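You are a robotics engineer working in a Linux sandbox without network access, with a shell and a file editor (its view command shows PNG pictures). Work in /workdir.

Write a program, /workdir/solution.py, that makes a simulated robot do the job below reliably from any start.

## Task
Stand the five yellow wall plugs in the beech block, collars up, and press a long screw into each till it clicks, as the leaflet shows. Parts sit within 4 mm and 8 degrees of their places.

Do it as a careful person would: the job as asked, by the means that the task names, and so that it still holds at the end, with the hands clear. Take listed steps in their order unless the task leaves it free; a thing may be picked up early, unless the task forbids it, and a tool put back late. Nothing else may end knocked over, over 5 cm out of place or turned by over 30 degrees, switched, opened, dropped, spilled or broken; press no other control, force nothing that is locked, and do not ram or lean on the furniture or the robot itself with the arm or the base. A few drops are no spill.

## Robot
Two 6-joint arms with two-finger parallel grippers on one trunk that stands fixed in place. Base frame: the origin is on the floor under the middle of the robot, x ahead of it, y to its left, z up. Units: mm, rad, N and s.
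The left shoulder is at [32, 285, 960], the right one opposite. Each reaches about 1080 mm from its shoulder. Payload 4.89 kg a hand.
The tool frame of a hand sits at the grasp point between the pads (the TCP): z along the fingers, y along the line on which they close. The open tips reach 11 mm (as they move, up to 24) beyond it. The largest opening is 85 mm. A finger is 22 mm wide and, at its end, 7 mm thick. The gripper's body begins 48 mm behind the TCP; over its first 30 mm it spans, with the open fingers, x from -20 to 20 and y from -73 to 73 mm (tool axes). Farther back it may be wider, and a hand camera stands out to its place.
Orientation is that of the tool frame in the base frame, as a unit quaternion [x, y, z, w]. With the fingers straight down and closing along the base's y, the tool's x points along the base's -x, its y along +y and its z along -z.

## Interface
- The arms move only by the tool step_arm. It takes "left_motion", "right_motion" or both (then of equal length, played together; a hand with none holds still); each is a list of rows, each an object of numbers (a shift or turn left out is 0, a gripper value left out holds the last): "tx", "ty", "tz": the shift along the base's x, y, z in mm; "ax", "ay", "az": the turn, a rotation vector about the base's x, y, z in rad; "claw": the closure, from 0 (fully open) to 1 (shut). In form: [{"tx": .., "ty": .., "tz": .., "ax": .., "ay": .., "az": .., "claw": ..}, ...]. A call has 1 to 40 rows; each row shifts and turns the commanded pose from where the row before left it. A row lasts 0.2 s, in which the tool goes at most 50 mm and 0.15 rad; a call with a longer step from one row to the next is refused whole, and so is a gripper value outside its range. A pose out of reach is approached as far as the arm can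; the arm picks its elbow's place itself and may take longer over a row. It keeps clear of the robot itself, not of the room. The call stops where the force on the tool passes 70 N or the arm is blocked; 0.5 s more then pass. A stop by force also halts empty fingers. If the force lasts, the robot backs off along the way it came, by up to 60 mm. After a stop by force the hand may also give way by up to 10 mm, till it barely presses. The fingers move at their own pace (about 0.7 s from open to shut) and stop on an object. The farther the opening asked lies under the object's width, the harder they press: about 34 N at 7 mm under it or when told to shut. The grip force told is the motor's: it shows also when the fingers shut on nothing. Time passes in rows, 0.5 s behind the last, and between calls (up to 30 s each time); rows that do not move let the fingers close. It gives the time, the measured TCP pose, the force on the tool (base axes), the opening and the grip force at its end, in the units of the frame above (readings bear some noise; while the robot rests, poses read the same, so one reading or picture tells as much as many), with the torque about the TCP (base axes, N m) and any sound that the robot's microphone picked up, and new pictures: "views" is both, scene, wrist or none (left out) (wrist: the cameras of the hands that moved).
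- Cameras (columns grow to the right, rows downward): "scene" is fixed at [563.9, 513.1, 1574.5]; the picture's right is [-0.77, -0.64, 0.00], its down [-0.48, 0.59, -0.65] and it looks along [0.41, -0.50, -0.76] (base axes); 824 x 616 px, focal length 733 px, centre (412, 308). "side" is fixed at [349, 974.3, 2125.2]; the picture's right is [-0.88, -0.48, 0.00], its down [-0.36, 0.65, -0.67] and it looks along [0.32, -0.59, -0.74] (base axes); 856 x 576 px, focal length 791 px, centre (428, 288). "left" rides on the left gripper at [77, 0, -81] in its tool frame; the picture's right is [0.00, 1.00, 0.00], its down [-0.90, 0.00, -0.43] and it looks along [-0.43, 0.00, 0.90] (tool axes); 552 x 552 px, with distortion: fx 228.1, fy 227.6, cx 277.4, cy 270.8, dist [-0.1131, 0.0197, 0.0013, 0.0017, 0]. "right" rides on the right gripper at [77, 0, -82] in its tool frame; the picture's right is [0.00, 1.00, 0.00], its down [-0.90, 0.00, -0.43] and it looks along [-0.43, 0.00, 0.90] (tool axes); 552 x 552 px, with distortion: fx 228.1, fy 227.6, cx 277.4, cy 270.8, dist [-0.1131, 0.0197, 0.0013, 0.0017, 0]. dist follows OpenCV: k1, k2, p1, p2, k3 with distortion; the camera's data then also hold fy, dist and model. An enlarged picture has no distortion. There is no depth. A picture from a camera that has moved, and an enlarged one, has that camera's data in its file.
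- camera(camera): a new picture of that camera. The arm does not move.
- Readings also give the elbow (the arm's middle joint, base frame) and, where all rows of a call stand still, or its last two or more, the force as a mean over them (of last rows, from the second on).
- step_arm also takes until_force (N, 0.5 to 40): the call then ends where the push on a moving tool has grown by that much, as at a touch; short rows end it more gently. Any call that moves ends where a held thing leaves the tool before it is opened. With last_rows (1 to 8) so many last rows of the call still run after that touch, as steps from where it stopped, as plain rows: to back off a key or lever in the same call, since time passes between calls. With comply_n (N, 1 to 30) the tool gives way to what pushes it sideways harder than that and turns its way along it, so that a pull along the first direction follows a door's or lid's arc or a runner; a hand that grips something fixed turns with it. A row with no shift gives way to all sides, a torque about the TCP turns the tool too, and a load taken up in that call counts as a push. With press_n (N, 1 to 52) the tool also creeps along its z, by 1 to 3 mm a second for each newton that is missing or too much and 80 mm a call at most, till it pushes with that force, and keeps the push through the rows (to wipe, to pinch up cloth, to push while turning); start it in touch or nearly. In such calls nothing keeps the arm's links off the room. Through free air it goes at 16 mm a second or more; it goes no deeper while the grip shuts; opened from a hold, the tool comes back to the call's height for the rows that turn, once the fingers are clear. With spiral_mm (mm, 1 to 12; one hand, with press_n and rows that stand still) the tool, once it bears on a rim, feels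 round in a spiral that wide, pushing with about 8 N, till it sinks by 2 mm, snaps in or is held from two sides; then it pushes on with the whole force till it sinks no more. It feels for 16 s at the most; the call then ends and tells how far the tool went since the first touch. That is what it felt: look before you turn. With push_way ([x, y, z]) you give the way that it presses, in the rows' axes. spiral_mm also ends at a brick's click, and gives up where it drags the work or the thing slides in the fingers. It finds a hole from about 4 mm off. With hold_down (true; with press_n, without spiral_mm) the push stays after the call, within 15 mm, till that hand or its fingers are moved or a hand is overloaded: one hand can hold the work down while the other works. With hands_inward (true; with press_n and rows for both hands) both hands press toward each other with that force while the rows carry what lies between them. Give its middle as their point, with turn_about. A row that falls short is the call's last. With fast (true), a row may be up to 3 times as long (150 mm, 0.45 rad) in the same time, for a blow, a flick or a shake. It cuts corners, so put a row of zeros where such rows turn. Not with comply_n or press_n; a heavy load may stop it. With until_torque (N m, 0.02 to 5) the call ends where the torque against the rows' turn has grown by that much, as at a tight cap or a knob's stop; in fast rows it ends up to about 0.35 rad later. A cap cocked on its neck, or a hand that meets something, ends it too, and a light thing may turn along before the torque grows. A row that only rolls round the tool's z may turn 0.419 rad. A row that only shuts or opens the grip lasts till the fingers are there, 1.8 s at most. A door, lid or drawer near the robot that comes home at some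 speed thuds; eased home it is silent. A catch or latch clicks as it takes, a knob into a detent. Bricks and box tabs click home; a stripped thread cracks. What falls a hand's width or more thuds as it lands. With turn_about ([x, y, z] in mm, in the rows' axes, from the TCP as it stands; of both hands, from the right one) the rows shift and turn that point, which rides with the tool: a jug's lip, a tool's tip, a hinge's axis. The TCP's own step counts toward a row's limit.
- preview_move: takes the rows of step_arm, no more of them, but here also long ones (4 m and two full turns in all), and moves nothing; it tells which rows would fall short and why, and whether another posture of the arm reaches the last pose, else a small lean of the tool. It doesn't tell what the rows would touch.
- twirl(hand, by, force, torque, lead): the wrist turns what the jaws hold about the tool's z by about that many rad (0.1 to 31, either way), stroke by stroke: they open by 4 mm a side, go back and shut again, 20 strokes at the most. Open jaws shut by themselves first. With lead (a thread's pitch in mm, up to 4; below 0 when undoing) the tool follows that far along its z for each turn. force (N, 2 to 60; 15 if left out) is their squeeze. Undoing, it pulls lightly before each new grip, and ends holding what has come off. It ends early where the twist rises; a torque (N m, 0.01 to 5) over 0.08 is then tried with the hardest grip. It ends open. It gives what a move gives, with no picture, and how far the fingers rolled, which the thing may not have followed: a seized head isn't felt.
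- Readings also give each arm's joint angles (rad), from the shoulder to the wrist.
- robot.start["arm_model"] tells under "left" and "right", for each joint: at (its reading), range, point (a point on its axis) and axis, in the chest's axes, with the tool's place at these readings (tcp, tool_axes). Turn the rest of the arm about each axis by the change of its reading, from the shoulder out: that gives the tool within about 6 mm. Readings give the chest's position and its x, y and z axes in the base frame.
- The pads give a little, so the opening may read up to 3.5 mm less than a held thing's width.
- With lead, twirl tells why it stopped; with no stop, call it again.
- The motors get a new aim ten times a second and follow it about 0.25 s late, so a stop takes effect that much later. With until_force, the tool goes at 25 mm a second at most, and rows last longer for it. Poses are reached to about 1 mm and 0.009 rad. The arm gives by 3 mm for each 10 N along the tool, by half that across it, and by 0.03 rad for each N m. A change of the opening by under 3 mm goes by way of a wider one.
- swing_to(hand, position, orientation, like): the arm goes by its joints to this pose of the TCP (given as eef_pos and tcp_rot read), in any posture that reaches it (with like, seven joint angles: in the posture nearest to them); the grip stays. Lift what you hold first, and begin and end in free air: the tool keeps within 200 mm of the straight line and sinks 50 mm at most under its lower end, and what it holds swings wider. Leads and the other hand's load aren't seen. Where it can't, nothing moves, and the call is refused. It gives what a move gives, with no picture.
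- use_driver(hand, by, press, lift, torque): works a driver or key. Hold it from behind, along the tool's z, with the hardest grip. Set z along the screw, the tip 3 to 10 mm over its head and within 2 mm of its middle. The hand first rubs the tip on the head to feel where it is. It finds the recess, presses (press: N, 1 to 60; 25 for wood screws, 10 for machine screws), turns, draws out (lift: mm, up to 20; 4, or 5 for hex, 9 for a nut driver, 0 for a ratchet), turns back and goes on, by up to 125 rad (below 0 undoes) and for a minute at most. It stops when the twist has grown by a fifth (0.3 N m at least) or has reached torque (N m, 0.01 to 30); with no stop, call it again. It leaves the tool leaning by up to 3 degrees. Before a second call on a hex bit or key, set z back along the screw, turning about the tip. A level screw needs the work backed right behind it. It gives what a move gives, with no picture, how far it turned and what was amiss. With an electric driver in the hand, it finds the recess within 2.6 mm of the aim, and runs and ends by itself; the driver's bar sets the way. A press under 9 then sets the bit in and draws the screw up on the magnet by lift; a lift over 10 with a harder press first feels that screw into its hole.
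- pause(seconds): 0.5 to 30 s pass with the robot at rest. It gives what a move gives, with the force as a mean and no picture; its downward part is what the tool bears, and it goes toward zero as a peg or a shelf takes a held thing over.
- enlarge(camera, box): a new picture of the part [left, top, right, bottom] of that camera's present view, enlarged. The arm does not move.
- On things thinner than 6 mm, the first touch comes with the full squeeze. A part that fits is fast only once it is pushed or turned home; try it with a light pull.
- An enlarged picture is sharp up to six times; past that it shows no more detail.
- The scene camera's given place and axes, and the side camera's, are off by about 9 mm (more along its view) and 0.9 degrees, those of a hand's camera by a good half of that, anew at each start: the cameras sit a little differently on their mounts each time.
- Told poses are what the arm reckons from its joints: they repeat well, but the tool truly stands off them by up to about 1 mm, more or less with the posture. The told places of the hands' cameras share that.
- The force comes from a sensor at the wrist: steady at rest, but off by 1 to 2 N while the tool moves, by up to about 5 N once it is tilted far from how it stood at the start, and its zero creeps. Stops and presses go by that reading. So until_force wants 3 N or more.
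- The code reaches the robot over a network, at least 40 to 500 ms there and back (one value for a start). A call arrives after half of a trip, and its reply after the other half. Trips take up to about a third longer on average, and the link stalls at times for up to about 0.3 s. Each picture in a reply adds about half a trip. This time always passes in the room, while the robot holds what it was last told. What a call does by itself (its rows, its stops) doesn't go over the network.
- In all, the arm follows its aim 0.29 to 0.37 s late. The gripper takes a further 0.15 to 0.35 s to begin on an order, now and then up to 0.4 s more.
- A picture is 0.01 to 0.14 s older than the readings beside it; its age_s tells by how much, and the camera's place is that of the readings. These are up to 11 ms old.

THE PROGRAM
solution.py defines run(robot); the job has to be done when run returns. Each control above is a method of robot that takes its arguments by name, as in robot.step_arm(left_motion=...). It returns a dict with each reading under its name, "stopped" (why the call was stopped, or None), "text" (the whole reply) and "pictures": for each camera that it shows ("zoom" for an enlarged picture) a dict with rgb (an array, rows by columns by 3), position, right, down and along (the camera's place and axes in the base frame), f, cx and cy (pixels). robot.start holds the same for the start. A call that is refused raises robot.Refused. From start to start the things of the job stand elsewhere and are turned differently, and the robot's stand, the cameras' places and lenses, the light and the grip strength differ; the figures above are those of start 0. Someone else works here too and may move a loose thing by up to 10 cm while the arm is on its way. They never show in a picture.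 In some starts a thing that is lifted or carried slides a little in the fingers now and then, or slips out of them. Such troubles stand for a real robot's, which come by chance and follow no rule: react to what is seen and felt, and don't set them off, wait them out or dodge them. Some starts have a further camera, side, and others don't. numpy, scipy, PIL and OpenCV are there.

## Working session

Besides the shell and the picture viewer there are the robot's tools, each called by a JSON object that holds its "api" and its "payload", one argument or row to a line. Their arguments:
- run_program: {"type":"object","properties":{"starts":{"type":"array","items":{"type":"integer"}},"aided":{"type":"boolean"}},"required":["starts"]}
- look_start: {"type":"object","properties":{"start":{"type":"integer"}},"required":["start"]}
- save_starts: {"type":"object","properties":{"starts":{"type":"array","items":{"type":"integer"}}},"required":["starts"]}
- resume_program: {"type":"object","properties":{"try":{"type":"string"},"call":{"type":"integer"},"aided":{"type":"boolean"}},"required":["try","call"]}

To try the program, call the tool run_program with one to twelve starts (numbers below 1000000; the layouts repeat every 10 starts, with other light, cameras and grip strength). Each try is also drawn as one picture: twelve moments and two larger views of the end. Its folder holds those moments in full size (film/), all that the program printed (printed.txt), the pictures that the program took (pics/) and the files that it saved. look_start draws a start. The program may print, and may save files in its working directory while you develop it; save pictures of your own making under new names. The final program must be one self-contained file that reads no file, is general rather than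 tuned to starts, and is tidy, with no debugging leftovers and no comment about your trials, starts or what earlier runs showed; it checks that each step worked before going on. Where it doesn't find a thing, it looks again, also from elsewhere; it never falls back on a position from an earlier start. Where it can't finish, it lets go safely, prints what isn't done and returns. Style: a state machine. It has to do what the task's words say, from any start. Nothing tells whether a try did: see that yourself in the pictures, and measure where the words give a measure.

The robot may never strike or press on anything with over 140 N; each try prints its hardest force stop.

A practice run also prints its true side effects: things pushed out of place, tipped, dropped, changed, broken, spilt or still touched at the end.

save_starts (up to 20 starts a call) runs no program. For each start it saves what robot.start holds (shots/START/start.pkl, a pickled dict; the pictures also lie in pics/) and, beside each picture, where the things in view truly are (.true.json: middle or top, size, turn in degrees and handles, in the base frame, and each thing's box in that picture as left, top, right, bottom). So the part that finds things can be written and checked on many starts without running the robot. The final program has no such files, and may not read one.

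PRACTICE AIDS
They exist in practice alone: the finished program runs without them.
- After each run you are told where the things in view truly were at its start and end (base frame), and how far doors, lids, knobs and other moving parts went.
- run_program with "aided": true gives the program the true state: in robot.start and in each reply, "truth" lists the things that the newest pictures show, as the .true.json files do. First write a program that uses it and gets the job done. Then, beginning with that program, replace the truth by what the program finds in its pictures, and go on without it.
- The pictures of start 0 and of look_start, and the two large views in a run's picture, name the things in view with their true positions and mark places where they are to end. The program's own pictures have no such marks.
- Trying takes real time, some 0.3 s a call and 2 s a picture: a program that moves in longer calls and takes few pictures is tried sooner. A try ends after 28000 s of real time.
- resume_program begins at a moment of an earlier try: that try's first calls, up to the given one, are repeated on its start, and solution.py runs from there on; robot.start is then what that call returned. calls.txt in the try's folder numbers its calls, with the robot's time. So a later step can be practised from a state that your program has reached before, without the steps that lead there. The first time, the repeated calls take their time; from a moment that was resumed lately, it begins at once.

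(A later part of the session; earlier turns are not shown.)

```bash
cd /workdir; cat src/10_base* src/20_view* src/25_find*
```

```text
"""Stand five wall plugs in the beech block and press a screw into each until it clicks."""
import itertools
from dataclasses import dataclass
from enum import Enum, auto

import cv2
import numpy as np
from scipy import ndimage
from scipy.optimize import least_squares
from scipy.spatial.transform import Rotation

UP = np.array([0.0, 0.0, 1.0])

# Sizes of the gripper, mm.
FINGER_TIP = 24.0
FULL_OPENING = 85.0
OPENING = 19.0

# Sizes of the things, mm; heights are over the table.
PLATE_TOP = 8.0
BLOCK_TOP = 58.0
HOLE_PITCH = 50.0
BORE_RADIUS = 5.4
CHAMFER = 2.1
COLLAR_TOP = 96.0
SEATED_HEAD = 160.0
TRAY_FLOOR = 4.0
SADDLE_AXIS = 19.0
STAND_TOP = 36.0
STAND_LENGTH = 200.0
STANDING_HEAD = 99.0

# The bench stands in a corner: the arms keep to the left of this y.
SIDE_LIMIT = -570.0

# The first look assumes a table of usual height; its true height is then measured.
SEARCH_LEVEL = 750.0

# The job is given up after so many setbacks, or so many states in all.
MOST_SETBACKS = 25
MOST_STATES = 260


def unit(v):
    return np.asarray(v, float) / np.linalg.norm(v, axis=-1, keepdims=True)


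def across(v, axis):
    """The part of v that is square to a unit axis."""
    return v - axis * (v @ axis)


def heading(angle):
    return np.array([np.cos(angle), np.sin(angle), 0.0])


def turn(rotvec):
    return Rotation.from_rotvec(rotvec).as_matrix()


def rotvec(R):
    return Rotation.from_matrix(R).as_rotvec()


def signed_angle(a, b, axis):
    return np.arctan2(np.cross(a, b) @ axis, a @ b)


def nearest(points, target, within):
    """The point that is nearest to a target, or None if there is none within this distance."""
    close = [point for point in points if np.linalg.norm(point - target) < within]
    return min(close, key=lambda point: np.linalg.norm(point - target), default=None)


def frame(z, x):
    """The rotation with this z axis whose x axis lies nearest to x."""
    z = unit(z)
    x = unit(across(np.asarray(x, float), z))
    return np.c_[x, np.cross(z, x), z]


@dataclass
class Pose:
    p: np.ndarray
    R: np.ndarray

    def shifted(self, by):
        return Pose(self.p + by, self.R)

    def backed(self, distance):
        return self.shifted(-distance * self.R[:, 2])

    def to_world(self, points):
        return np.asarray(points) @ self.R.T + self.p

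    def to_local(self, points):
        return (np.asarray(points) - self.p) @ self.R

    def times(self, other):
        return Pose(self.to_world(other.p), self.R @ other.R)


ORIGIN = Pose(np.zeros(3), np.eye(3))


class Kinematics:
    """Forward and inverse kinematics of one arm, in the posture that it starts in."""

    def __init__(self, model, chest):
        joints = [i for i, (low, high) in enumerate(model["range"]) if high > low]
        self.q0 = np.array(model["at"])[joints]
        self.limits = np.array(model["range"])[joints]
        self.points = P = np.array(model["point"])[joints] + chest
        self.axes = A = np.array([unit(model["axis"][i]) for i in joints])
        tool = np.array(model["tool_axes"])
        self.home = Pose(np.array(model["tcp"]) + chest, frame(tool[2], tool[0]))
        wrist = P[4] + A[4] * ((P[5] - P[4]) @ A[4])
        self.tool_length = np.linalg.norm(self.home.p - wrist)
        self.wrist_length = np.linalg.norm(wrist - P[4])
        self.side_offset = (wrist - P[0]) @ A[1]
        self.upper = np.linalg.norm(across(P[2] - P[1], A[1]))
        self.fore = np.linalg.norm(across(P[3] - P[2], A[1]))
        z = self.home.R[:, 2]
        self.signs = np.sign([A[0] @ UP, 1, A[2] @ A[1], A[3] @ A[1], A[4] @ np.cross(z, A[1]), A[5] @ z])
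        self.zero = self._angles(self.home)

    def _angles(self, pose):
        z = pose.R[:, 2]
        wrist = pose.p - self.tool_length * z - self.points[0]
        radius = np.hypot(wrist[0], wrist[1])
        if radius <= abs(self.side_offset):
            return None
        pan = np.arctan2(wrist[1], wrist[0]) - np.arcsin(self.side_offset / radius)
        ahead, side = heading(pan), heading(pan + np.pi / 2)
        link = unit(np.cross(z, side))
        end = wrist - self.wrist_length * link
        x, h = end @ ahead, end[2]
        c = (x * x + h * h - self.upper ** 2 - self.fore ** 2) / (2 * self.upper * self.fore)
        if abs(c) > 1:
            return None
        elbow = np.arccos(c)
        lift = -np.arctan2(h, x) - np.arctan2(self.fore * np.sin(elbow), self.upper + self.fore * c)
        pitch = -np.arctan2(link[2], link @ ahead) - lift - elbow
        return np.array([pan, lift, elbow, pitch, signed_angle(side, z, link), signed_angle(link, -pose.R[:, 0], z)])

    def inverse(self, pose):
        angles = self._angles(pose)
        if angles is None:
            return None
        middle = self.limits.mean(axis=1)
        return middle + (self.q0 + self.signs * (angles - self.zero) - middle + np.pi) % (2 * np.pi) - np.pi

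    def forward(self, q):
        """The tool's pose and a point on each joint."""
        R, t, joints = np.eye(3), np.zeros(3), []
        for point, step in zip(self.points, turn(self.axes * (q - self.q0)[:, None])):
            joints.append(R @ point + t)
            t = t + R @ (point - step @ point)
            R = R @ step
        return Pose(R @ self.home.p + t, R @ self.home.R), np.array(joints)

    def comfortable(self, pose):
        """The joint angles for a pose, or None near a limit, full stretch or the wrist's singularity."""
        q = self.inverse(pose)
        if q is None or np.min(q - self.limits[:, 0]) < 0.12 or np.min(self.limits[:, 1] - q) < 0.12:
            return None
        return q if q[2] > 0.26 and np.sin(q[4]) > 0.35 else None


def finger_spheres(opening):
    """Spheres (x, y, z, radius) round the two fingertips, in the tool frame."""
    return np.array([(x, side * (opening / 2 + 6.5), z, 6.5)
                     for side in (-1, 1) for x in (-5, 5) for z in (17.5, 8, -2, -11)])


def body_spheres(opening):
    """Spheres round the linkage, the gripper's body, the wrist and the camera, in the tool frame."""
    half = opening / 2
    linkage = [(x, side * y, z, r) for side in (-1, 1) for x in (-8, 8) for y, z, r in (
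        (half + 8, -22, 11), (min(half + 24, 62), -28, 10), (min(half + 34, 62), -46, 12),
        (min(half + 46, 62), -68, 12), (14, -45, 12))]
    body = [(0, -20, -70, 23), (0, 20, -70, 23), (0, 0, -105, 42), (0, 0, -145, 42), (0, 0, -185, 44),
            (0, 0, -242, 60), (86, 0, -97, 21), (58, 0, -108, 10), (-47, 0, -97, 30)]
    return np.array(linkage + body, float)


@dataclass
class Box:
    """An obstacle."""
    pose: Pose
    half: np.ndarray

    @staticmethod
    def upright(middle, yaw, length, width, bottom, top):
        centre = np.array([middle[0], middle[1], (bottom + top) / 2])
        return Box(Pose(centre, frame(UP, heading(yaw))), np.array([length, width, top - bottom]) / 2)

    def gap(self, spheres):
        outside = np.abs(self.pose.to_local(spheres[:, :3])) - self.half
        distance = np.linalg.norm(np.maximum(outside, 0), axis=1) + np.minimum(outside.max(axis=1), 0)
        return np.min(distance - spheres[:, 3])

    def rise(self, spheres, margin):
        """How far spheres must be lifted to pass over the box."""
        local = self.pose.to_local(spheres[:, :3])
        beside = np.linalg.norm(np.maximum(np.abs(local[:, :2]) - self.half[:2], 0), axis=1)
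        overlap = (spheres[:, 3] + margin) ** 2 - beside ** 2
        return np.max((overlap > 0) * (self.half[2] + np.sqrt(np.abs(overlap)) - local[:, 2]), initial=0)


def placed(pose, spheres):
    return np.c_[pose.to_world(spheres[:, :3]), spheres[:, 3]]


def gap_between(spheres, others):
    distance = np.linalg.norm(spheres[:, None, :3] - others[:, :3], axis=-1)
    return np.min(distance - spheres[:, 3:] - others[:, 3])


class View:
    """A picture with its camera's pose (columns of R: right, down, along)."""

    def __init__(self, picture, correction):
        self.rgb = picture["rgb"]
        self.focal = np.array([picture["f"], picture.get("fy", picture["f"])])
        self.centre = np.array([picture["cx"], picture["cy"]])
        self.lens = np.asarray(picture["dist"], float) if "dist" in picture else None
        self.size = np.array(self.rgb.shape[1::-1])
        self.told = Pose(np.asarray(picture["position"], float), frame(picture["along"], picture["right"]))
        self.pose = self.told.times(correction)

    def project(self, points):
        local = self.pose.to_local(points)
        xy = local[..., :2] / np.maximum(local[..., 2:], 1e-3)
        if self.lens is not None:
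            k1, k2, p1, p2 = self.lens[:4]
            xy = np.clip(xy, -2.5, 2.5)
            x, y = xy[..., 0], xy[..., 1]
            r2 = x * x + y * y
            gain = 1 + k1 * r2 + k2 * r2 * r2
            xy = np.stack([x * gain + 2 * p1 * x * y + p2 * (r2 + 2 * x * x),
                           y * gain + p1 * (r2 + 2 * y * y) + 2 * p2 * x * y], axis=-1)
        return xy * self.focal + self.centre

    def sample(self, image, points):
        """The image's values at a two-dimensional array of points, and which of them are in view."""
        pixels = (self.project(points) - 0.5).astype(np.float32)
        inside = np.all((pixels >= 0) & (pixels <= self.size - 1), axis=-1)
        return cv2.remap(image, pixels, None, cv2.INTER_LINEAR, borderMode=cv2.BORDER_REPLICATE), inside

    def at_height(self, point, z):
        """Where the ray through a point meets the level z."""
        ray = point - self.pose.p
        return self.pose.p + ray * (z - self.pose.p[2]) / ray[2]


class Plan:
    """A view resampled onto a level plane, as if seen from straight above."""

    def __init__(self, view, middle, radius, step, image=None):
        self.step = step
        count = int(radius / step)
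        self.corner = middle - step * np.array([count, count, 0])
        rows, cols = np.mgrid[:2 * count + 1, :2 * count + 1]
        image = view.rgb.astype(np.float32) if image is None else image
        pixel = np.linalg.norm(middle - view.pose.p) / view.focal[0]
        if step > 1.2 * pixel:
            image = cv2.GaussianBlur(image, (0, 0), 0.4 * step / pixel)
        self.image, self.inside = view.sample(image, self.point(rows, cols))

    def point(self, row, col):
        return self.corner + self.step * np.stack([row, col, np.zeros_like(row)], axis=-1)


def brightness(rgb):
    return np.log(rgb.mean(axis=-1) + 4)


def yellowness(rgb):
    """About 0.55 on a plug, in light or shade, and under 0.2 on everything round it."""
    r, g, b = np.moveaxis(rgb, -1, 0)
    return np.minimum(2 * g - r - b, r - b) / (g + 15)


def coolness(rgb):
    """About -0.2 on wood and about zero or more on steel."""
    r, _, b = np.moveaxis(rgb, -1, 0)
    return (b - r) / (b + r + 20)


def ring_mean(image, step, inner, outer, sectors=1):
    """For each pixel, the image's mean over the sectors of a ring round it."""
    count = int(outer / step) + 1
    rows, cols = np.mgrid[-count:count + 1, -count:count + 1] * step
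    radius = np.hypot(rows, cols)
    ring = np.clip((outer - radius) / step + 0.5, 0, 1) * np.clip((radius - inner) / step + 0.5 + (inner == 0), 0, 1)
    sector = (np.arctan2(rows, cols) / (2 * np.pi) % 1 * sectors).astype(int)
    kernels = [(ring * (sector == k)).astype(np.float32) for k in range(sectors)]
    means = [cv2.filter2D(image, -1, k / k.sum(), borderType=cv2.BORDER_REPLICATE) for k in kernels]
    return means[0] if sectors == 1 else np.array(means)


def peaks(plan, score, least, apart):
    """The points where a score over a plan has its local maxima, best first."""
    score = np.where(ndimage.minimum_filter(plan.inside, int(12 / plan.step)), score, -np.inf)
    found = (score == ndimage.maximum_filter(score, int(2 * apart / plan.step) + 1)) & (score > least)
    result = []
    for row, col in np.argwhere(found):
        patch = score[max(row - 1, 0):row + 2, max(col - 1, 0):col + 2]
        nudge = np.zeros(2)
        if patch.shape == (3, 3) and np.all(np.isfinite(patch)):
            low, high = np.array([patch[0, 1], patch[1, 0]]), np.array([patch[2, 1], patch[1, 2]])
            nudge = (high - low) / (2 * (2 * patch[1, 1] - low - high) + 1e-9)
        result.append((score[row, col], plan.point(row + nudge[0], col + nudge[1])))
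    return [point for _, point in sorted(result, key=lambda item: -item[0])]


def sight_run(view, point):
    """How far the line of sight to a point runs along the level for each mm that it sinks."""
    ray = point - view.pose.p
    return across(ray, UP) / -ray[2]


def centre_hole(view, guess):
    """The middle of a hole's rim, from the dark part of its bore that shows; None if there is none."""
    plan = Plan(view, guess, 12, 0.2)
    grey = cv2.GaussianBlur(plan.image.mean(axis=-1), (0, 0), 1.0)
    offsets = plan.point(*np.indices(grey.shape)) - guess
    radius = np.linalg.norm(offsets, axis=-1)
    dark, wood = np.percentile(grey[radius < 3], 70), np.median(grey[(radius > 9) & (radius < 12)])
    labels, _ = ndimage.label(grey < dark + 0.33 * (wood - dark))
    core = np.bincount(labels[radius < 3], minlength=2)
    blob = ndimage.binary_fill_holes(labels == 1 + np.argmax(core[1:]))
    bore = np.linalg.norm(offsets + CHAMFER * sight_run(view, guess), axis=-1) < BORE_RADIUS
    expected = bore & (radius < BORE_RADIUS + CHAMFER)
    if dark > 0.7 * wood or not 0.55 < blob.sum() / max(expected.sum(), 1) < 1.6 or not plan.inside[blob].all():
        return None
    return guess + offsets[blob].mean(axis=0) - offsets[expected].mean(axis=0)


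def find_holes(view, middle, radius):
    """Empty holes at the level of middle."""
    plan = Plan(view, middle, radius, 1.0)
    light = brightness(plan.image)
    score = ring_mean(light, 1.0, 8, 11, 6).min(axis=0) - ring_mean(light, 1.0, 0, 3.5)
    wooden = ring_mean(coolness(plan.image), 1.0, 8, 11) < -0.04
    wooden &= ring_mean(yellowness(plan.image), 1.0, 0, 6) < 0.22
    holes = [centre_hole(view, point) for point in peaks(plan, score * wooden, 0.3, 10)[:20]]
    return [hole for hole in holes if hole is not None]


def bare_spots(view, middle, radius, step=5.0):
    """Points at the level of middle with a hand's length of plain table round them."""
    plan = Plan(view, middle, radius, step)
    cool, light = coolness(plan.image), brightness(plan.image)
    bare = plan.inside & (np.abs(cool - np.median(cool)) < 0.07) & (np.abs(light - np.median(light)) < 0.45)
    room = step * ndimage.distance_transform_edt(np.pad(bare, 1))[1:-1, 1:-1]
    return [plan.point(6 * row, 6 * col) for row, col in np.argwhere(room[::6, ::6] > 75)]


def best_row(points, least, slack):
    """The five evenly spaced places that the most points fit, with the points by place; or None."""
    best = None
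    for a, b in itertools.combinations(points, 2):
        for apart in range(1, 5):
            step = (b - a) / apart
            if abs(np.linalg.norm(step) / HOLE_PITCH - 1) > slack:
                continue
            for first in range(5 - apart):
                places = a + step * (np.arange(5) - first)[:, None]
                gaps = np.linalg.norm(places[:, None] - np.array(points), axis=-1)
                matched = {k: points[gaps[k].argmin()] for k in range(5) if gaps[k].min() < 3.5}
                score = len(matched) - 0.05 * np.sum(gaps.min(axis=1)[list(matched)])
                if len(matched) >= least and (best is None or score > best[0]):
                    best = score, matched
    if best is None:
        return None
    step, first = np.polyfit(list(best[1]), list(best[1].values()), 1)
    return first + step * np.arange(5)[:, None], best[1]


@dataclass
class Block:
    """The beech block: the middle of its top and the direction of its row of holes."""
    middle: np.ndarray
    yaw: float

    @property
    def holes(self):
        return self.middle + HOLE_PITCH * np.arange(-2, 3)[:, None] * heading(self.yaw)

    @property
    def table(self):
        return self.middle[2] - BLOCK_TOP

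    def place_of(self, point):
        return int(np.argmin(np.linalg.norm(self.holes - point, axis=1)))

    @staticmethod
    def through(holes, last):
        """The block with this row of holes, numbered as when it was last seen."""
        along = holes[-1] - holes[0]
        if last and along @ heading(last.yaw) < 0:
            along = -along
        return Block(holes.mean(axis=0), np.arctan2(along[1], along[0]))


def fit_mount(sightings, block, top=None):
    """Fits a hand camera's mounting error and the block to views of the holes.

    Each sighting is a view with the points that it showed, by place; top is the block's height, if
    known. Gives the correction, the block and how far the worst view disagrees, in mm."""
    rays = [(view.told, list(seen), view.pose.to_local(np.array(list(seen.values())))) for view, seen in sightings]

    def unpack(x):
        return Pose(x[:3], turn(x[3:6] / 100)), Block(block.middle + x[6:9], block.yaw + x[9] / 100)

    def misfits(x):
        correction, fitted = unpack(x)
        result = []
        for told, numbers, ray in rays:
            local = told.times(correction).to_local(fitted.holes[numbers])
            result.append(local[:, :2] - ray[:, :2] * local[:, 2:] / ray[:, 2:])
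        return result

    def residuals(x):
        terms = [x[:3] / 6, x[3:6] / 0.8, [0 if top is None else (block.middle[2] + x[8] - top) / 0.2]]
        for misfit in misfits(x):
            common = misfit.mean(axis=0)
            terms += [common / 0.4, (misfit - common).ravel() / 0.15]
        return np.concatenate(terms)

    x = least_squares(residuals, np.zeros(10), loss="soft_l1", f_scale=2.0).x
    return *unpack(x), max(np.linalg.norm(misfit, axis=1).mean() for misfit in misfits(x))
```

```bash
cd /workdir; cat src/27_parts* src/30_hand*
```

```text
def find_collars(view, middle, radius, step=0.6):
    """Open collars at the level of middle: a lit yellow ring round a darker mouth."""
    plan = Plan(view, middle, radius, step)
    glow = np.clip(yellowness(plan.image), 0, 1) * plan.image[..., 1]
    ring = ring_mean(glow, step, 5.2, 6.6, 8)
    around = np.median(ring_mean(glow, step, 7.6, 9.5, 8), axis=0)
    mouth = ring_mean(glow, step, 0, 4.5)
    score = (ring.min(axis=0) + ring.mean(axis=0) - around - mouth) / (2 * ring.mean(axis=0) + 60)
    return peaks(plan, score, 0.27, 8)


def find_heads(views, middle, radius, step=0.7):
    """Screw heads with their tops at the level of middle: an even disc of steel, in two views if there are several."""
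    scores = []
    for view in views:
        plan = Plan(view, middle, radius, step)
        cool = coolness(plan.image)
        steel = np.log(plan.image[..., 2] + 10) + np.clip(cool, -0.3, 0.05)
        core = ring_mean(steel, step, 0, 4.8)
        mottle = np.sqrt(np.maximum(ring_mean(steel ** 2, step, 0, 4.8) - core ** 2, 0))
        around = np.sort(ring_mean(steel, step, 8, 12, 8), axis=0)[5:7].mean(axis=0)
        grey = np.abs(ring_mean(cool, step, 0, 4.8) - 0.07) < 0.15
        scores.append((core - around - mottle) * grey * plan.inside)
    agreed = np.sort([ndimage.maximum_filter(score, 5) for score in scores], axis=0)[-2:].min(axis=0) > 0.33
    return peaks(plan, agreed * np.maximum(scores, 0).mean(axis=0), 0.2, 10)


@dataclass(frozen=True)
class Kind:
    """A kind of part, with its sizes in mm."""
    name: str
    grip: float  # from the tip to where the fingers hold it
    hover: float  # how high the tip is brought over the mouth that takes it
    sink: float  # how deep the tip is taken into that mouth
    profile: tuple  # the radius by the distance from the tip, leaving out a point too thin to see

    @property
    def length(self):
        return self.profile[-1][0]

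    def stations(self, step):
        return np.arange(self.profile[0][0] + 1, self.length, step)

    def radius(self, stations):
        return np.interp(stations, *np.transpose(self.profile))


PLUG = Kind("plug", 39, 54, 26, ((0, 3.3), (5, 4.8), (75.5, 5), (78.5, 7), (80, 7)))
SCREW = Kind("screw", 57, 70, 29, ((6, 3.5), (84.5, 3.5), (85, 7.5), (87, 7.5), (88, 5.4), (93, 5.4)))


@dataclass
class Rod:
    """A plug or screw somewhere; its axis points to its tip."""
    kind: Kind
    tip: np.ndarray
    axis: np.ndarray

    def at(self, station):
        return self.tip - np.multiply.outer(station, self.axis)

    @property
    def middle(self):
        return self.at(self.kind.length / 2)

    @property
    def upright(self):
        return self.axis[2] < -0.9

    @property
    def level(self):
        return abs(self.axis[2]) < 0.01

    def spheres(self):
        stations = np.linspace(0, self.kind.length, 9)
        return np.c_[self.at(stations), np.maximum(self.kind.radius(stations), 5)]

    def carried(self, before, after):
        """The rod after the pose that it rides with has changed."""
        return Rod(self.kind, after.to_world(before.to_local(self.tip)), after.R @ before.R.T @ self.axis)


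def outline_contrast(kind, tips, axes, view, evidence, stations, margin):
    """For each of many rods, how much more evidence lies just inside its outline than just outside."""
    def drop(edge, outward, reach):
        return (view.sample(evidence, edge - outward * np.minimum(margin, reach))[0]
                - view.sample(evidence, edge + outward * margin)[0])

    side = unit(np.cross(axes, tips - view.pose.p))[:, None]
    line = tips[:, None] - stations[:, None] * axes[:, None]
    radius = kind.radius(stations)[:, None]
    flanks = np.mean([drop(line + sign * radius * side, sign * side, radius) for sign in (-1, 1)], axis=2)
    ends = []
    for station, sign in ((kind.profile[0][0], 1), (kind.length, -1)):
        if np.min(np.abs(stations - station)) < 3:
            end, radius = tips - station * axes, kind.radius(station)
            sight = unit(end - view.pose.p)
            facing = np.sum(axes * sight, axis=1, keepdims=True)
            outward = sign * unit(axes - facing * sight)
            edge = (end + outward * radius * np.abs(facing))[:, None] + side * radius * np.array([[-0.4], [0], [0.4]])
            ends.append(drop(edge, outward[:, None], margin).mean(axis=1))
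    return 0.5 * flanks.mean(axis=0) + 0.3 * flanks.min(axis=0) + 0.2 * np.mean(ends, axis=0)


def fit_rod(rod, sights, shifts, turns, reach, stations=None):
    """Moves a rod along and about the given directions till its outline fits the evidence best.

    Each sight is a view with an image that is 1 where the rod shows and 0 elsewhere. Gives the rod
    and its median contrast."""
    if stations is None:
        stations = rod.kind.stations(1.5)
    pivot, lever = stations.mean(), np.ptp(stations) / 2
    freedom = len(shifts) + len(turns)
    count = 6 if freedom <= 3 else 2
    for size in (reach / count, 1.0, 1.0, 0.5, 0.5, 0.25, 0.12):
        moves = size * np.array(list(itertools.product(range(-count, count + 1), repeat=freedom)))
        axes = turn(moves[:, len(shifts):] @ np.array(turns) / (2 * lever)) @ rod.axis
        tips = rod.at(pivot) + moves[:, :len(shifts)] @ np.array(shifts) + pivot * axes
        margin, scores = max(1.0, size), []
        for view, evidence in sights:
            blur = 0.6 * margin * view.focal[0] / np.linalg.norm(rod.middle - view.pose.p)
            smooth = cv2.GaussianBlur(evidence, (0, 0), blur)
            scores.append(outline_contrast(rod.kind, tips, axes, view, smooth, stations, margin))
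        best = np.argmax(np.mean(scores, axis=0))
        rod, count = Rod(rod.kind, tips[best], axes[best]), 2 if freedom <= 3 else 1
    return rod, np.median(scores, axis=0)[best]


def evidence_of(kind, view):
    """An image that is 1 where the picture has the look of this kind of part."""
    rgb = view.rgb.astype(np.float32)
    if kind is PLUG:
        hue = np.clip((yellowness(rgb) - 0.15) / 0.15, 0, 1)
        glow = np.maximum(yellowness(rgb), 0) * (rgb[..., 1] + 15)
        return hue * np.minimum(glow / (0.8 * ndimage.maximum_filter(glow, 7) + 1), 1)
    cool = coolness(rgb)
    return np.clip((cool - np.percentile(cool, 35) - 0.04) / 0.1, 0, 1)


def evidence_of_arrival(kind, before, after):
    """An image that is 1 where a part has come into an otherwise unchanged picture."""
    if kind is PLUG:
        return evidence_of(kind, after) * (1 - evidence_of(kind, before))
    old, new = (cv2.GaussianBlur(np.log(view.rgb.astype(np.float32) + 10), (0, 0), 1.0) for view in (before, after))
    change = new - old - np.median(new - old, axis=(0, 1))
    shade = change.mean(axis=-1)
    tint = np.linalg.norm(change - shade[..., None], axis=-1)
    return np.clip(np.abs(shade) / 0.8 + tint / 0.25, 0, 1)


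def find_stems(views, middle, radius):
    """Plugs that stand in holes at the level of middle: yellow all the way up, in two views if there are several."""
    scores = []
    for view in views:
        evidence = evidence_of(PLUG, view)
        plans = [Plan(view, middle + rise * UP, radius, 1.0, evidence) for rise in np.linspace(0, 38, 12)]
        scores.append(ring_mean(np.mean([plan.image * plan.inside for plan in plans], axis=0), 1.0, 0, 5.5))
    return peaks(plans[0], np.sort(scores, axis=0)[-2:].mean(axis=0), 0.5, 14)


class Marks:
    """The signs of holes, plugs and seated screws in some views, each as the point of the block's top under it."""

    def __init__(self, views, middle, radius):
        collar, head = UP * (COLLAR_TOP - BLOCK_TOP), UP * (SEATED_HEAD - BLOCK_TOP)
        stems = find_stems(views, middle, radius)
        holes = [hole for view in views for hole in find_holes(view, middle, radius)]
        self.signs = {
            "stem": stems,
            "hole": [hole for hole in holes if nearest(stems, hole, 10) is None],
            "collar": [point - collar for view in views for point in find_collars(view, middle + collar, radius)],
            "head": [point - head for point in find_heads(views, middle + head, radius)]}
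        tops = [nearest(self.signs["head"] + self.signs["collar"], stem, 6) for stem in stems]
        self.places = self.signs["hole"] + [stem if top is None else top for stem, top in zip(stems, tops)]

    def at(self, point):
        return {name for name, points in self.signs.items() if nearest(points, point, 5.5) is not None}


def either_way(rod, sights, shifts, turns, reach):
    """Like fit_rod, but also decides which end is the tip."""
    flipped = Rod(rod.kind, rod.at(rod.kind.length), -rod.axis)
    return max((fit_rod(guess, sights, shifts, turns, reach) for guess in (rod, flipped)), key=lambda fit: fit[1])


def bars(kind, view, evidence, middle, radius, step=1.5):
    """Rough rods at the level of middle where the evidence forms a bar of the right size."""
    plan = Plan(view, middle, radius, step, evidence)
    count = int(kind.length / 2 / step) + 8
    rows, cols = np.mgrid[-count:count + 1, -count:count + 1] * step
    angles, scores = np.arange(36) * np.pi / 36, []
    for angle in angles:
        outside = np.maximum(np.abs(rows * np.cos(angle) + cols * np.sin(angle)) - kind.length / 2,
                             np.abs(cols * np.cos(angle) - rows * np.sin(angle)) - kind.radius(kind.grip))
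        inner, outer = outside < 0, (outside > 2) & (outside < 8)
        scores.append(cv2.filter2D(plan.image, -1, (inner / inner.sum() - outer / outer.sum()).astype(np.float32)))
    best_angle = angles[np.argmax(scores, axis=0)]
    for point in peaks(plan, np.max(scores, axis=0), 0.25, 8)[:10]:
        axis = heading(best_angle[tuple(np.rint((point - plan.corner)[:2] / step).astype(int))])
        yield Rod(kind, point + axis * kind.length / 2, axis)


def find_standing(views, middle, radius):
    """Screws in the dark stand on the table, whose level is that of middle; printed heads have paper under them."""
    rods = []
    for head in find_heads(views, middle + STANDING_HEAD * UP, radius):
        foot = head - (STANDING_HEAD - STAND_TOP) * UP
        glare = [np.median(brightness(Plan(view, foot, 12, 1.0).image)) - np.median(brightness(view.rgb)) for view in views]
        if np.median(glare) < 0.25:
            rods.append(Rod(SCREW, head - SCREW.length * UP, -UP))
    return sorted(rods, key=lambda rod: rod.tip[1])


def find_lying(kind, views, middle, radius, least):
    """Parts that lie on the table, whose level is that of middle, or on something low."""
    sights = [(view, evidence_of(kind, view)) for view in views]
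    heights, slopes = (grid.ravel() for grid in np.meshgrid(np.arange(4, 70, 2.0), np.arange(-6, 7) * 0.07))
    found = []
    for bar in bars(kind, *sights[0], middle + 12 * UP, radius):
        axes = unit(bar.axis + slopes[:, None] * unit(views[0].pose.p - bar.middle))
        tips = np.array([views[0].at_height(bar.middle, middle[2] + z) for z in heights]) + axes * kind.length / 2
        best = np.argmax(sum(outline_contrast(kind, tips, axes, *sight, kind.stations(3.0), 2.5) for sight in sights))
        rod, contrast = either_way(Rod(kind, tips[best], axes[best]), sights, np.eye(3), [UP, np.cross(UP, bar.axis)], 5)
        if abs(rod.axis[2]) < 0.1:
            level = unit(across(rod.axis, UP))
            rod, contrast = fit_rod(Rod(kind, rod.middle + level * kind.length / 2, level), sights, np.eye(3), [UP], 2)
        print('  lying', rod.middle, np.round(rod.axis * 100), '%.2f' % contrast)  # DEV
        if contrast > least and all(np.linalg.norm(rod.middle - other.middle) > 6 for other in found):
            found.append(rod)
    return found


class Trouble(Exception):
    """A move that should have been free was stopped."""


class Hand:
    """One arm with its gripper and camera."""

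    def __init__(self, robot, name):
        self.robot, self.name = robot, name
        self.reading = robot.start
        self.arm = Kinematics(robot.start["arm_model"][name], np.array(robot.start["chest position"]))
        self.correction = ORIGIN
        self.wide = View(robot.start["pictures"][name], self.correction)
        self.told_mount = Pose(self.pose.to_local(self.wide.told.p), self.pose.R.T @ self.wide.told.R)
        self.held = None
        self.clicked = False

    @property
    def pose(self):
        return Pose(np.array(self.reading[self.name + "_eef_pos"], float),
                    Rotation.from_quat(self.reading[self.name + "_tcp_rot"]).as_matrix())

    @property
    def force(self):
        return np.array(self.reading[self.name + "_wrist_force"], float)

    @property
    def opening(self):
        return self.reading[self.name + "_grip_width"]

    @property
    def mount(self):
        return self.told_mount.times(self.correction)

    @property
    def load(self):
        """The held part in the base frame; self.held has it in the tool frame."""
        return self.held.carried(ORIGIN, self.pose)

    def step(self, rows, **options):
        """Plays rows; tells whether they all ran."""
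        for first in range(0, len(rows), 40):
            self.reading = self.robot.step_arm(**{self.name + "_motion": rows[first:first + 40]}, **options)
            self.clicked |= any(word in str(self.reading.get("heard")) for word in ("snap", "click"))
            if self.held and (self.opening < 3 or "left the tool" in str(self.reading["stopped"])):
                raise Trouble(f"the {self.held.kind.name} left the fingers")
            if "blocked" in str(self.reading["stopped"]):
                raise Trouble(f"the {self.name} arm was blocked")
            if self.reading["stopped"]:
                return False
        return True

    def follow(self, poses, opening=None, **options):
        rows, last = [], self.pose
        for pose in poses:
            shift, spin = pose.p - last.p, rotvec(pose.R @ last.R.T)
            parts = int(max(np.linalg.norm(shift) / 36, np.linalg.norm(spin) / 0.14)) + 1
            row = dict(zip(("tx", "ty", "tz", "ax", "ay", "az"), (np.r_[shift, spin] / parts).tolist()))
            if opening is not None:
                row["claw"] = float(1 - opening / FULL_OPENING)
            rows += [dict(row) for _ in range(parts)]
            last = pose
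        return self.step(rows, **options)

    def line(self, *goals, pace=20.0, **options):
        """Goes straight from goal to goal, pace mm a row; tells whether it got there."""
        poses, start = [], self.pose
        for goal in goals:
            shift, spin = goal.p - start.p, rotvec(goal.R @ start.R.T)
            count = int(max(np.linalg.norm(shift), 250 * np.linalg.norm(spin)) / pace) + 1
            poses += [Pose(start.p + shift * t, turn(spin * t) @ start.R) for t in np.arange(1, count + 1) / count]
            start = goal
        return self.follow(poses, **options)

    def set_opening(self, opening):
        self.step([{"claw": float(1 - opening / FULL_OPENING)}])

    def spheres(self, pose, opening):
        """Spheres round the fingers, the hand, the wrist and the forearm."""
        hand = placed(pose, np.vstack([finger_spheres(opening), body_spheres(opening)]))
        q = self.arm.inverse(pose)
        if q is None:
            return hand
        joints = self.arm.forward(q)[1]
        forearm = np.c_[np.linspace(joints[3], joints[2], 6), np.full(6, 55)]
        return np.vstack([hand, np.c_[joints[3:5], [76, 66]], forearm])

    def reaches(self, pose):
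        """Whether the arm takes a pose with ease and keeps off the side wall."""
        if self.arm.comfortable(pose) is None:
            return False
        spheres = self.spheres(pose, OPENING)
        return np.min(spheres[:, 1] - spheres[:, 3]) > SIDE_LIMIT

    def clearance(self, poses, opening, obstacles):
        """The least gap from the arm to the obstacles at some poses; far below zero if one is out of reach."""
        if not all(self.reaches(pose) for pose in poses):
            return -1e3
        spheres = np.vstack([self.spheres(pose, opening) for pose in poses])
        return min(box.gap(spheres) for box in obstacles)

    def route(self, goal, obstacles, opening):
        """Poses that swing the joints to a goal, lifted as far as it takes to pass over the obstacles."""
        start = self.pose
        q0, q1 = self.arm.inverse(start), self.arm.inverse(goal)
        if q0 is None or q1 is None:
            return [start.shifted(60 * UP), goal]
        coarse = [self.arm.forward(q)[0] for q in np.linspace(q0, q1, 9)]
        length = sum(max(np.linalg.norm(b.p - a.p), 300 * np.linalg.norm(rotvec(b.R @ a.R.T)))
                     for a, b in zip(coarse, coarse[1:]))
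        poses, heights = [], []
        for t in np.linspace(0, 1, int(length / (20 if self.held else 30)) + 3):
            t -= 0.4 * np.sin(2 * np.pi * t) / (2 * np.pi)
            pose = self.arm.forward(q0 + (q1 - q0) * t)[0]
            pose = pose.shifted((1 - t) * (start.p - coarse[0].p) + t * (goal.p - coarse[-1].p))
            spheres = self.spheres(pose, opening)
            if self.held:
                spheres = np.vstack([spheres, placed(pose, self.held.spheres())])
            poses.append(pose)
            heights.append(max(box.rise(spheres, 16) for box in obstacles))
        heights = ndimage.maximum_filter1d(heights, 3) + [pose.p[2] for pose in poses]
        heights = np.minimum(np.maximum.accumulate(heights), np.maximum.accumulate(heights[::-1])[::-1])
        return [pose.shifted(UP * (z - pose.p[2])) for pose, z in zip(poses, heights)] + [goal]

    def look(self, middle, radius):
        """An enlarged picture that just holds a ball round a point."""
        self.wide.pose = self.pose.times(self.mount)
        sight = frame(middle - self.wide.pose.p, self.wide.pose.R[:, 0])
        pixels = np.clip(self.wide.project(middle + radius * np.r_[sight.T[:2], -sight.T[:2]]), 0, self.wide.size)
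        low, high = pixels.min(axis=0), pixels.max(axis=0)
        half = np.clip(np.max(high - low) / 2, self.wide.size.min() / 12, self.wide.size.min() / 2)
        centre = np.clip((low + high) / 2, half, self.wide.size - half)
        box = [int(v) for v in np.r_[centre - half, centre + half]]
        return View(self.robot.enlarge(camera=self.name, box=box)["pictures"]["zoom"], self.correction)

    def bearing(self, point):
        """The direction in which the arm points when it works at a point."""
        offset = point - self.arm.points[0]
        return np.arctan2(offset[1], offset[0]) - np.arcsin(self.arm.side_offset / np.hypot(*offset[:2]))

    def viewpoint(self, target, distance, azimuth, lean, aside):
        """The tool pose from which the camera sees a target at this angle aside from its axis.

        The line of sight leans from straight down toward the azimuth; the fingers lie beyond it."""
        ahead = heading(azimuth)
        sight = np.sin(lean) * ahead - np.cos(lean) * UP
        down = np.cos(lean + aside) * ahead + np.sin(lean + aside) * UP
        along = np.sin(lean + aside) * ahead - np.cos(lean + aside) * UP
        R = np.c_[np.cross(down, along), down, along] @ self.mount.R.T
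        return Pose(target - distance * sight - R @ self.mount.p, R)

    def vantage(self, target, distance, swing, lean):
        """A viewpoint within reach, swung about this far from the arm's bearing and leaning about so much."""
        ways = itertools.product(np.arange(-1.3, 1.31, 0.1), np.arange(-0.4, 1.01, 0.05))
        for way in sorted(ways, key=lambda way: np.hypot(way[0] - swing, 3 * (way[1] - lean))):
            pose = self.viewpoint(target, distance, self.bearing(target) + way[0], way[1], 0.25)
            if self.reaches(pose):
                return pose
        raise Trouble(f"the {self.name} hand has no view of that place")


# The corners of a finger's end, in the tool frame, without their place along y.
FINGER_CORNERS = np.array([(-11, 0, FINGER_TIP - 4), (-7, 0, FINGER_TIP), (7, 0, FINGER_TIP), (11, 0, FINGER_TIP - 4)])


def hold(kind, slant, depth, station):
    """A part in the tool frame: at this angle to the fingers, which reach depth beyond its axis at a station.

    With a positive slant its tip is on the camera's side."""
    axis = np.array([np.sin(slant), 0, np.cos(slant)])
    return Rod(kind, FINGER_TIP * UP - depth * unit(across(UP, axis)) + station * axis, axis)


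def holding(held, tip, axis, approach):
    """The tool pose that puts a held part at a tip and axis, with the fingers coming along the approach."""
    R = frame(axis, approach) @ frame(held.axis, UP).T
    return Pose(tip - R @ held.tip, R)


def free_length(held):
    """How far a held part's tip stands out beyond the fingers."""
    return np.min((held.tip - FINGER_CORNERS) @ held.axis)
```

```bash
cd /workdir; cat src/35_bench*
```

```text
@dataclass
class Grasp:
    """How a hand takes a part: the part where it is, the part in the tool frame, and the fingers' way."""
    hand: Hand
    rod: Rod
    held: Rod
    approach: np.ndarray

    @property
    def pose(self):
        return holding(self.held, self.rod.tip, self.rod.axis, self.approach)

    @property
    def lookout(self):
        """The pose for a last look at the part."""
        return self.pose.shifted(125 * UP) if self.rod.upright else self.pose.backed(110)


class Bench:
    """What is known of the things on the table, and the plans that follow from it."""

    def __init__(self):
        self.block = None
        self.contents = [None] * 5
        self.loose = []
        self.saddles = []
        self.stand = []
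        self.bare = []
        self.misses = []

    @property
    def table(self):
        return self.block.table if self.block else SEARCH_LEVEL

    def mouth(self, place, kind):
        """The opening that takes this kind of part at a place."""
        return self.block.holes[place] + UP * (0 if kind is PLUG else COLLAR_TOP - BLOCK_TOP)

    def top(self, place, kind):
        """Where the top of this kind of part is when it is home at a place."""
        return self.block.holes[place] + UP * ((COLLAR_TOP if kind is PLUG else SEATED_HEAD) - BLOCK_TOP)

    def open_places(self, kind):
        return [place for place in range(5) if self.contents[place] is (None if kind is PLUG else PLUG)]

    def box(self, middle, yaw, length, width, height):
        return Box.upright(middle, yaw, length, width, self.table - 50, self.table + height)

    def obstacles(self, ground=0.0, but=None):
        """Boxes round the table up to a height and round all known things, except the part at a point."""
        boxes = [self.box(np.array([1500, 0]), 0, 2000, 4000, ground if self.block else SEATED_HEAD)]
        parts = []
        if self.block:
            boxes.append(self.box(self.block.middle, self.block.yaw, 250, 50, BLOCK_TOP))
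            boxes.append(self.box(self.block.middle, self.block.yaw, 260, 90, PLATE_TOP))
            parts += [self.box(hole, 0, 14, 14, COLLAR_TOP if kind is PLUG else SEATED_HEAD)
                      for hole, kind in zip(self.block.holes, self.contents) if kind]
        for rod in self.loose:
            top = max(rod.tip[2], rod.at(rod.kind.length)[2]) + (0 if rod.upright else 6)
            length = max(rod.kind.length * np.hypot(*rod.axis[:2]), 14)
            parts.append(self.box(rod.middle, np.arctan2(rod.axis[1], rod.axis[0]), length, 14, top - self.table))
        parts = [box for box in parts if but is None or np.linalg.norm((box.pose.p - but)[:2]) > 6]
        return boxes + self.saddles + self.stand + parts

    def note_loose(self, rods):
        """Takes in newly seen parts, with the saddles that they lie on or the stand that they are in."""
        self.loose = rods
        for rod in filter(self.on_saddles, rods):
            rod.tip[2] = self.table + SADDLE_AXIS
        standing = np.array([rod.tip for rod in rods if rod.upright])
        if len(standing) > 1:
            a, b = max(itertools.combinations(standing, 2), key=lambda ends: np.linalg.norm(ends[1] - ends[0]))
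            length = 2 * STAND_LENGTH - 44 - np.linalg.norm(b - a)
            self.stand = [self.box((a + b) / 2, np.arctan2(*(b - a)[1::-1]), length, 60, STAND_TOP)]
        saddles = [self.box(rod.at(station), np.arctan2(rod.axis[1], rod.axis[0]), 8, 19, SADDLE_AXIS)
                   for rod in filter(self.on_saddles, rods) for station in (14, 66)]
        if any(nearest([known.pose.p for known in self.saddles], saddle.pose.p, 8) is None for saddle in saddles):
            self.saddles = saddles

    def tries(self, rod):
        """How often a part has been missed at this spot."""
        return sum(np.linalg.norm(rod.middle - point) < 12 for point in self.misses)

    def on_saddles(self, rod):
        return rod.kind is PLUG and abs(rod.middle[2] - self.table - SADDLE_AXIS) < 3 and rod.level

    def upright_approach(self, hand, held, tip, above):
        """The best way for the fingers to a part that stands with its tip here, or None.

        The hand must also be free to back off and to go this far up."""
        obstacles, options = self.obstacles(but=tip), []
        for swing in np.arange(-1.3, 1.31, 0.1):
            approach = heading(hand.bearing(tip) + swing)
            pose = holding(held, tip, -UP, approach)
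            gap = hand.clearance([pose, pose.backed(35), pose.shifted(above * UP)], OPENING, obstacles)
            options.append((min(gap, 20) - 6 * swing ** 2, gap, approach))
        _, gap, approach = max(options, key=lambda option: option[0])
        return approach if gap > 3 else None

    def fits(self, hand, held, place, approach):
        """Whether the arm stays clear when a held part goes in at a place."""
        tip = self.mouth(place, held.kind) - UP * held.kind.sink
        return hand.clearance([holding(held, tip, -UP, approach)], OPENING, self.obstacles(but=tip)) > -1

    def insertion(self, hand, held):
        """The place for a held part, the farthest that can be reached, with the fingers' way there; or None."""
        kind = held.kind
        places = sorted(self.open_places(kind), key=lambda k: -np.linalg.norm(self.block.holes[k] - hand.arm.points[0]))
        for place in places:
            tip = self.mouth(place, kind) - UP * kind.sink
            approach = self.upright_approach(hand, held, tip, kind.sink + kind.hover)
            if approach is not None:
                return place, approach
        return None

    def pressing(self, hands, spot):
        """A hand and the most upright pose in which its shut fingertips touch a spot from above."""
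        obstacles = self.obstacles(but=spot)
        for lean, hand, swing in itertools.product(np.arange(0.05, 0.9, 0.05), hands, (0, 0.5, -0.5, 1, -1)):
            ahead = heading(hand.bearing(spot) + swing)
            R = frame(np.sin(lean) * ahead - np.cos(lean) * UP, -ahead)
            pose = Pose(spot - R @ min(FINGER_CORNERS, key=lambda corner: corner @ R[2]), R)
            if hand.clearance([pose, pose.shifted(50 * UP)], 0, obstacles) > -3:
                return hand, pose
        raise Trouble("no hand can press there")

    def standing_grasps(self, hands, rod):
        held = hold(rod.kind, np.radians(55), 8, rod.kind.grip)
        for hand in sorted(hands, key=lambda hand: np.linalg.norm(rod.tip - hand.arm.points[0])):
            approach = self.upright_approach(hand, held, rod.tip, 125)
            if approach is not None:
                yield Grasp(hand, rod, held, approach)

    def lying_grasps(self, hands, rod, slants, station):
        """Grasps of a lying part at these slants, in degrees, the firmest first."""
        lowest = min(rod.at(np.array([0, rod.kind.length]))[:, 2])
        floor = self.table + TRAY_FLOOR + 2 if self.on_saddles(rod) else max(lowest - 7.5, self.table - 1)
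        corners = np.vstack([FINGER_CORNERS + [0, side * (OPENING / 2 + 6.5), 0] for side in (-1, 1)])
        obstacles, options = self.obstacles(ground=-10, but=rod.middle), []
        easiest = np.radians(np.median(np.abs(slants)))
        for hand, slant, roll in itertools.product(hands, np.radians(slants), np.radians(np.arange(-32, 33, 4))):
            approach = turn(roll * rod.axis) @ unit(across(-UP, rod.axis))
            touching = Grasp(hand, rod, hold(rod.kind, slant, 0, station), approach).pose
            depth = min((np.min(touching.to_world(corners)[:, 2]) - floor) / -approach[2], 7)
            if depth > 1.5:
                grasp = Grasp(hand, rod, hold(rod.kind, slant, depth, station), approach)
                gap = hand.clearance([grasp.pose, grasp.lookout, grasp.pose.shifted(40 * UP)], OPENING, obstacles)
                merit = depth - 9 * abs(abs(slant) - easiest) - 3 * abs(roll) + min(gap, 2)
                options += [(merit, grasp)] if gap > -2 else []
        return [grasp for _, grasp in sorted(options, key=lambda option: -option[0])]

    def grasp_for_block(self, hands, rod):
        """A grasp with which a part can go straight into the block, or None."""
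        grasps = []
        if rod.upright:
            grasps = self.standing_grasps(hands, rod)
        elif rod.level and self.tries(rod) < 1 + self.on_saddles(rod):
            grasps = self.lying_grasps(hands, rod, (55, 60, 65), rod.kind.grip)[:12]
        return next((grasp for grasp in grasps if self.insertion(grasp.hand, grasp.held)), None)

    def grasp_to_move(self, hands, rod):
        """A grasp with which a lying part can be laid somewhere handier, or None.

        A part that leans on something is taken by its lower half; each miss moves the grip elsewhere."""
        slants = [side * slant for side in (1, -1) for slant in range(50, 131, 10)]
        stations = sorted(rod.kind.length * np.array([0.5, 0.25, 0.72]), key=lambda s: round(rod.at(s)[2], 1))
        for station in [] if rod.upright else np.roll(stations, -self.tries(rod)):
            for grasp in self.lying_grasps(hands, rod, slants, station)[:12]:
                if self.resting_pose(hands, grasp.hand, grasp.held, rod.middle):
                    return grasp
        return None

    def resting_pose(self, hands, hand, held, near):
        """A tool pose that lays a held part on bare table, from where it can go into the block; or None."""
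        obstacles, again = self.obstacles(ground=-10, but=near), hold(held.kind, np.radians(60), 3, held.kind.grip)
        takers = [taker for taker in hands if self.insertion(taker, again)]
        spots = [spot for spot in self.bare if min(box.gap(np.array([[*spot, 70]])) for box in obstacles[1:]) > 0]
        for spot, taker in itertools.product(sorted(spots, key=lambda spot: np.linalg.norm(spot - near))[:120], takers):
            for swing in np.radians([0, 45, -45, 90, -90]):
                axes = [heading(taker.bearing(spot) + swing + error) for error in (0, -0.2, 0.2)]
                down, *ups = (holding(rod, spot + 6 * UP + axis * held.kind.grip, axis, -UP)
                              for rod, axis in zip((held, again, again), axes))
                if (hand.clearance([down, down.shifted(50 * UP)], OPENING, obstacles) > 0
                        and taker.clearance(ups + [up.backed(110) for up in ups], OPENING, obstacles) > 0):
                    return down
        return None

    def post(self, watcher, mouth, normal, other):
        """Where a free hand sees a mouth across the plane of the other hand's pads, clear of that arm; or None."""
        target, obstacles, options = mouth + 30 * UP, self.obstacles(ground=150), []
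        for swing, lean in itertools.product(np.arange(-1.6, 1.61, 0.1), (0.85, 0.7)):
            azimuth = watcher.bearing(target) + swing
            pose = watcher.viewpoint(target, 370, azimuth, lean, -0.1)
            square, off_row = abs(heading(azimuth) @ normal), abs(np.sin(azimuth - self.block.yaw))
            if square > 0.6 and watcher.clearance([pose], FULL_OPENING, obstacles[:1]) > 0:
                gap = gap_between(watcher.spheres(pose, FULL_OPENING), other)
                options += [(square + 2 * min(off_row, 0.45) + lean - 0.1 * swing ** 2, pose)] if gap > 45 else []
        return max(options, key=lambda option: option[0])[1] if options else None
```

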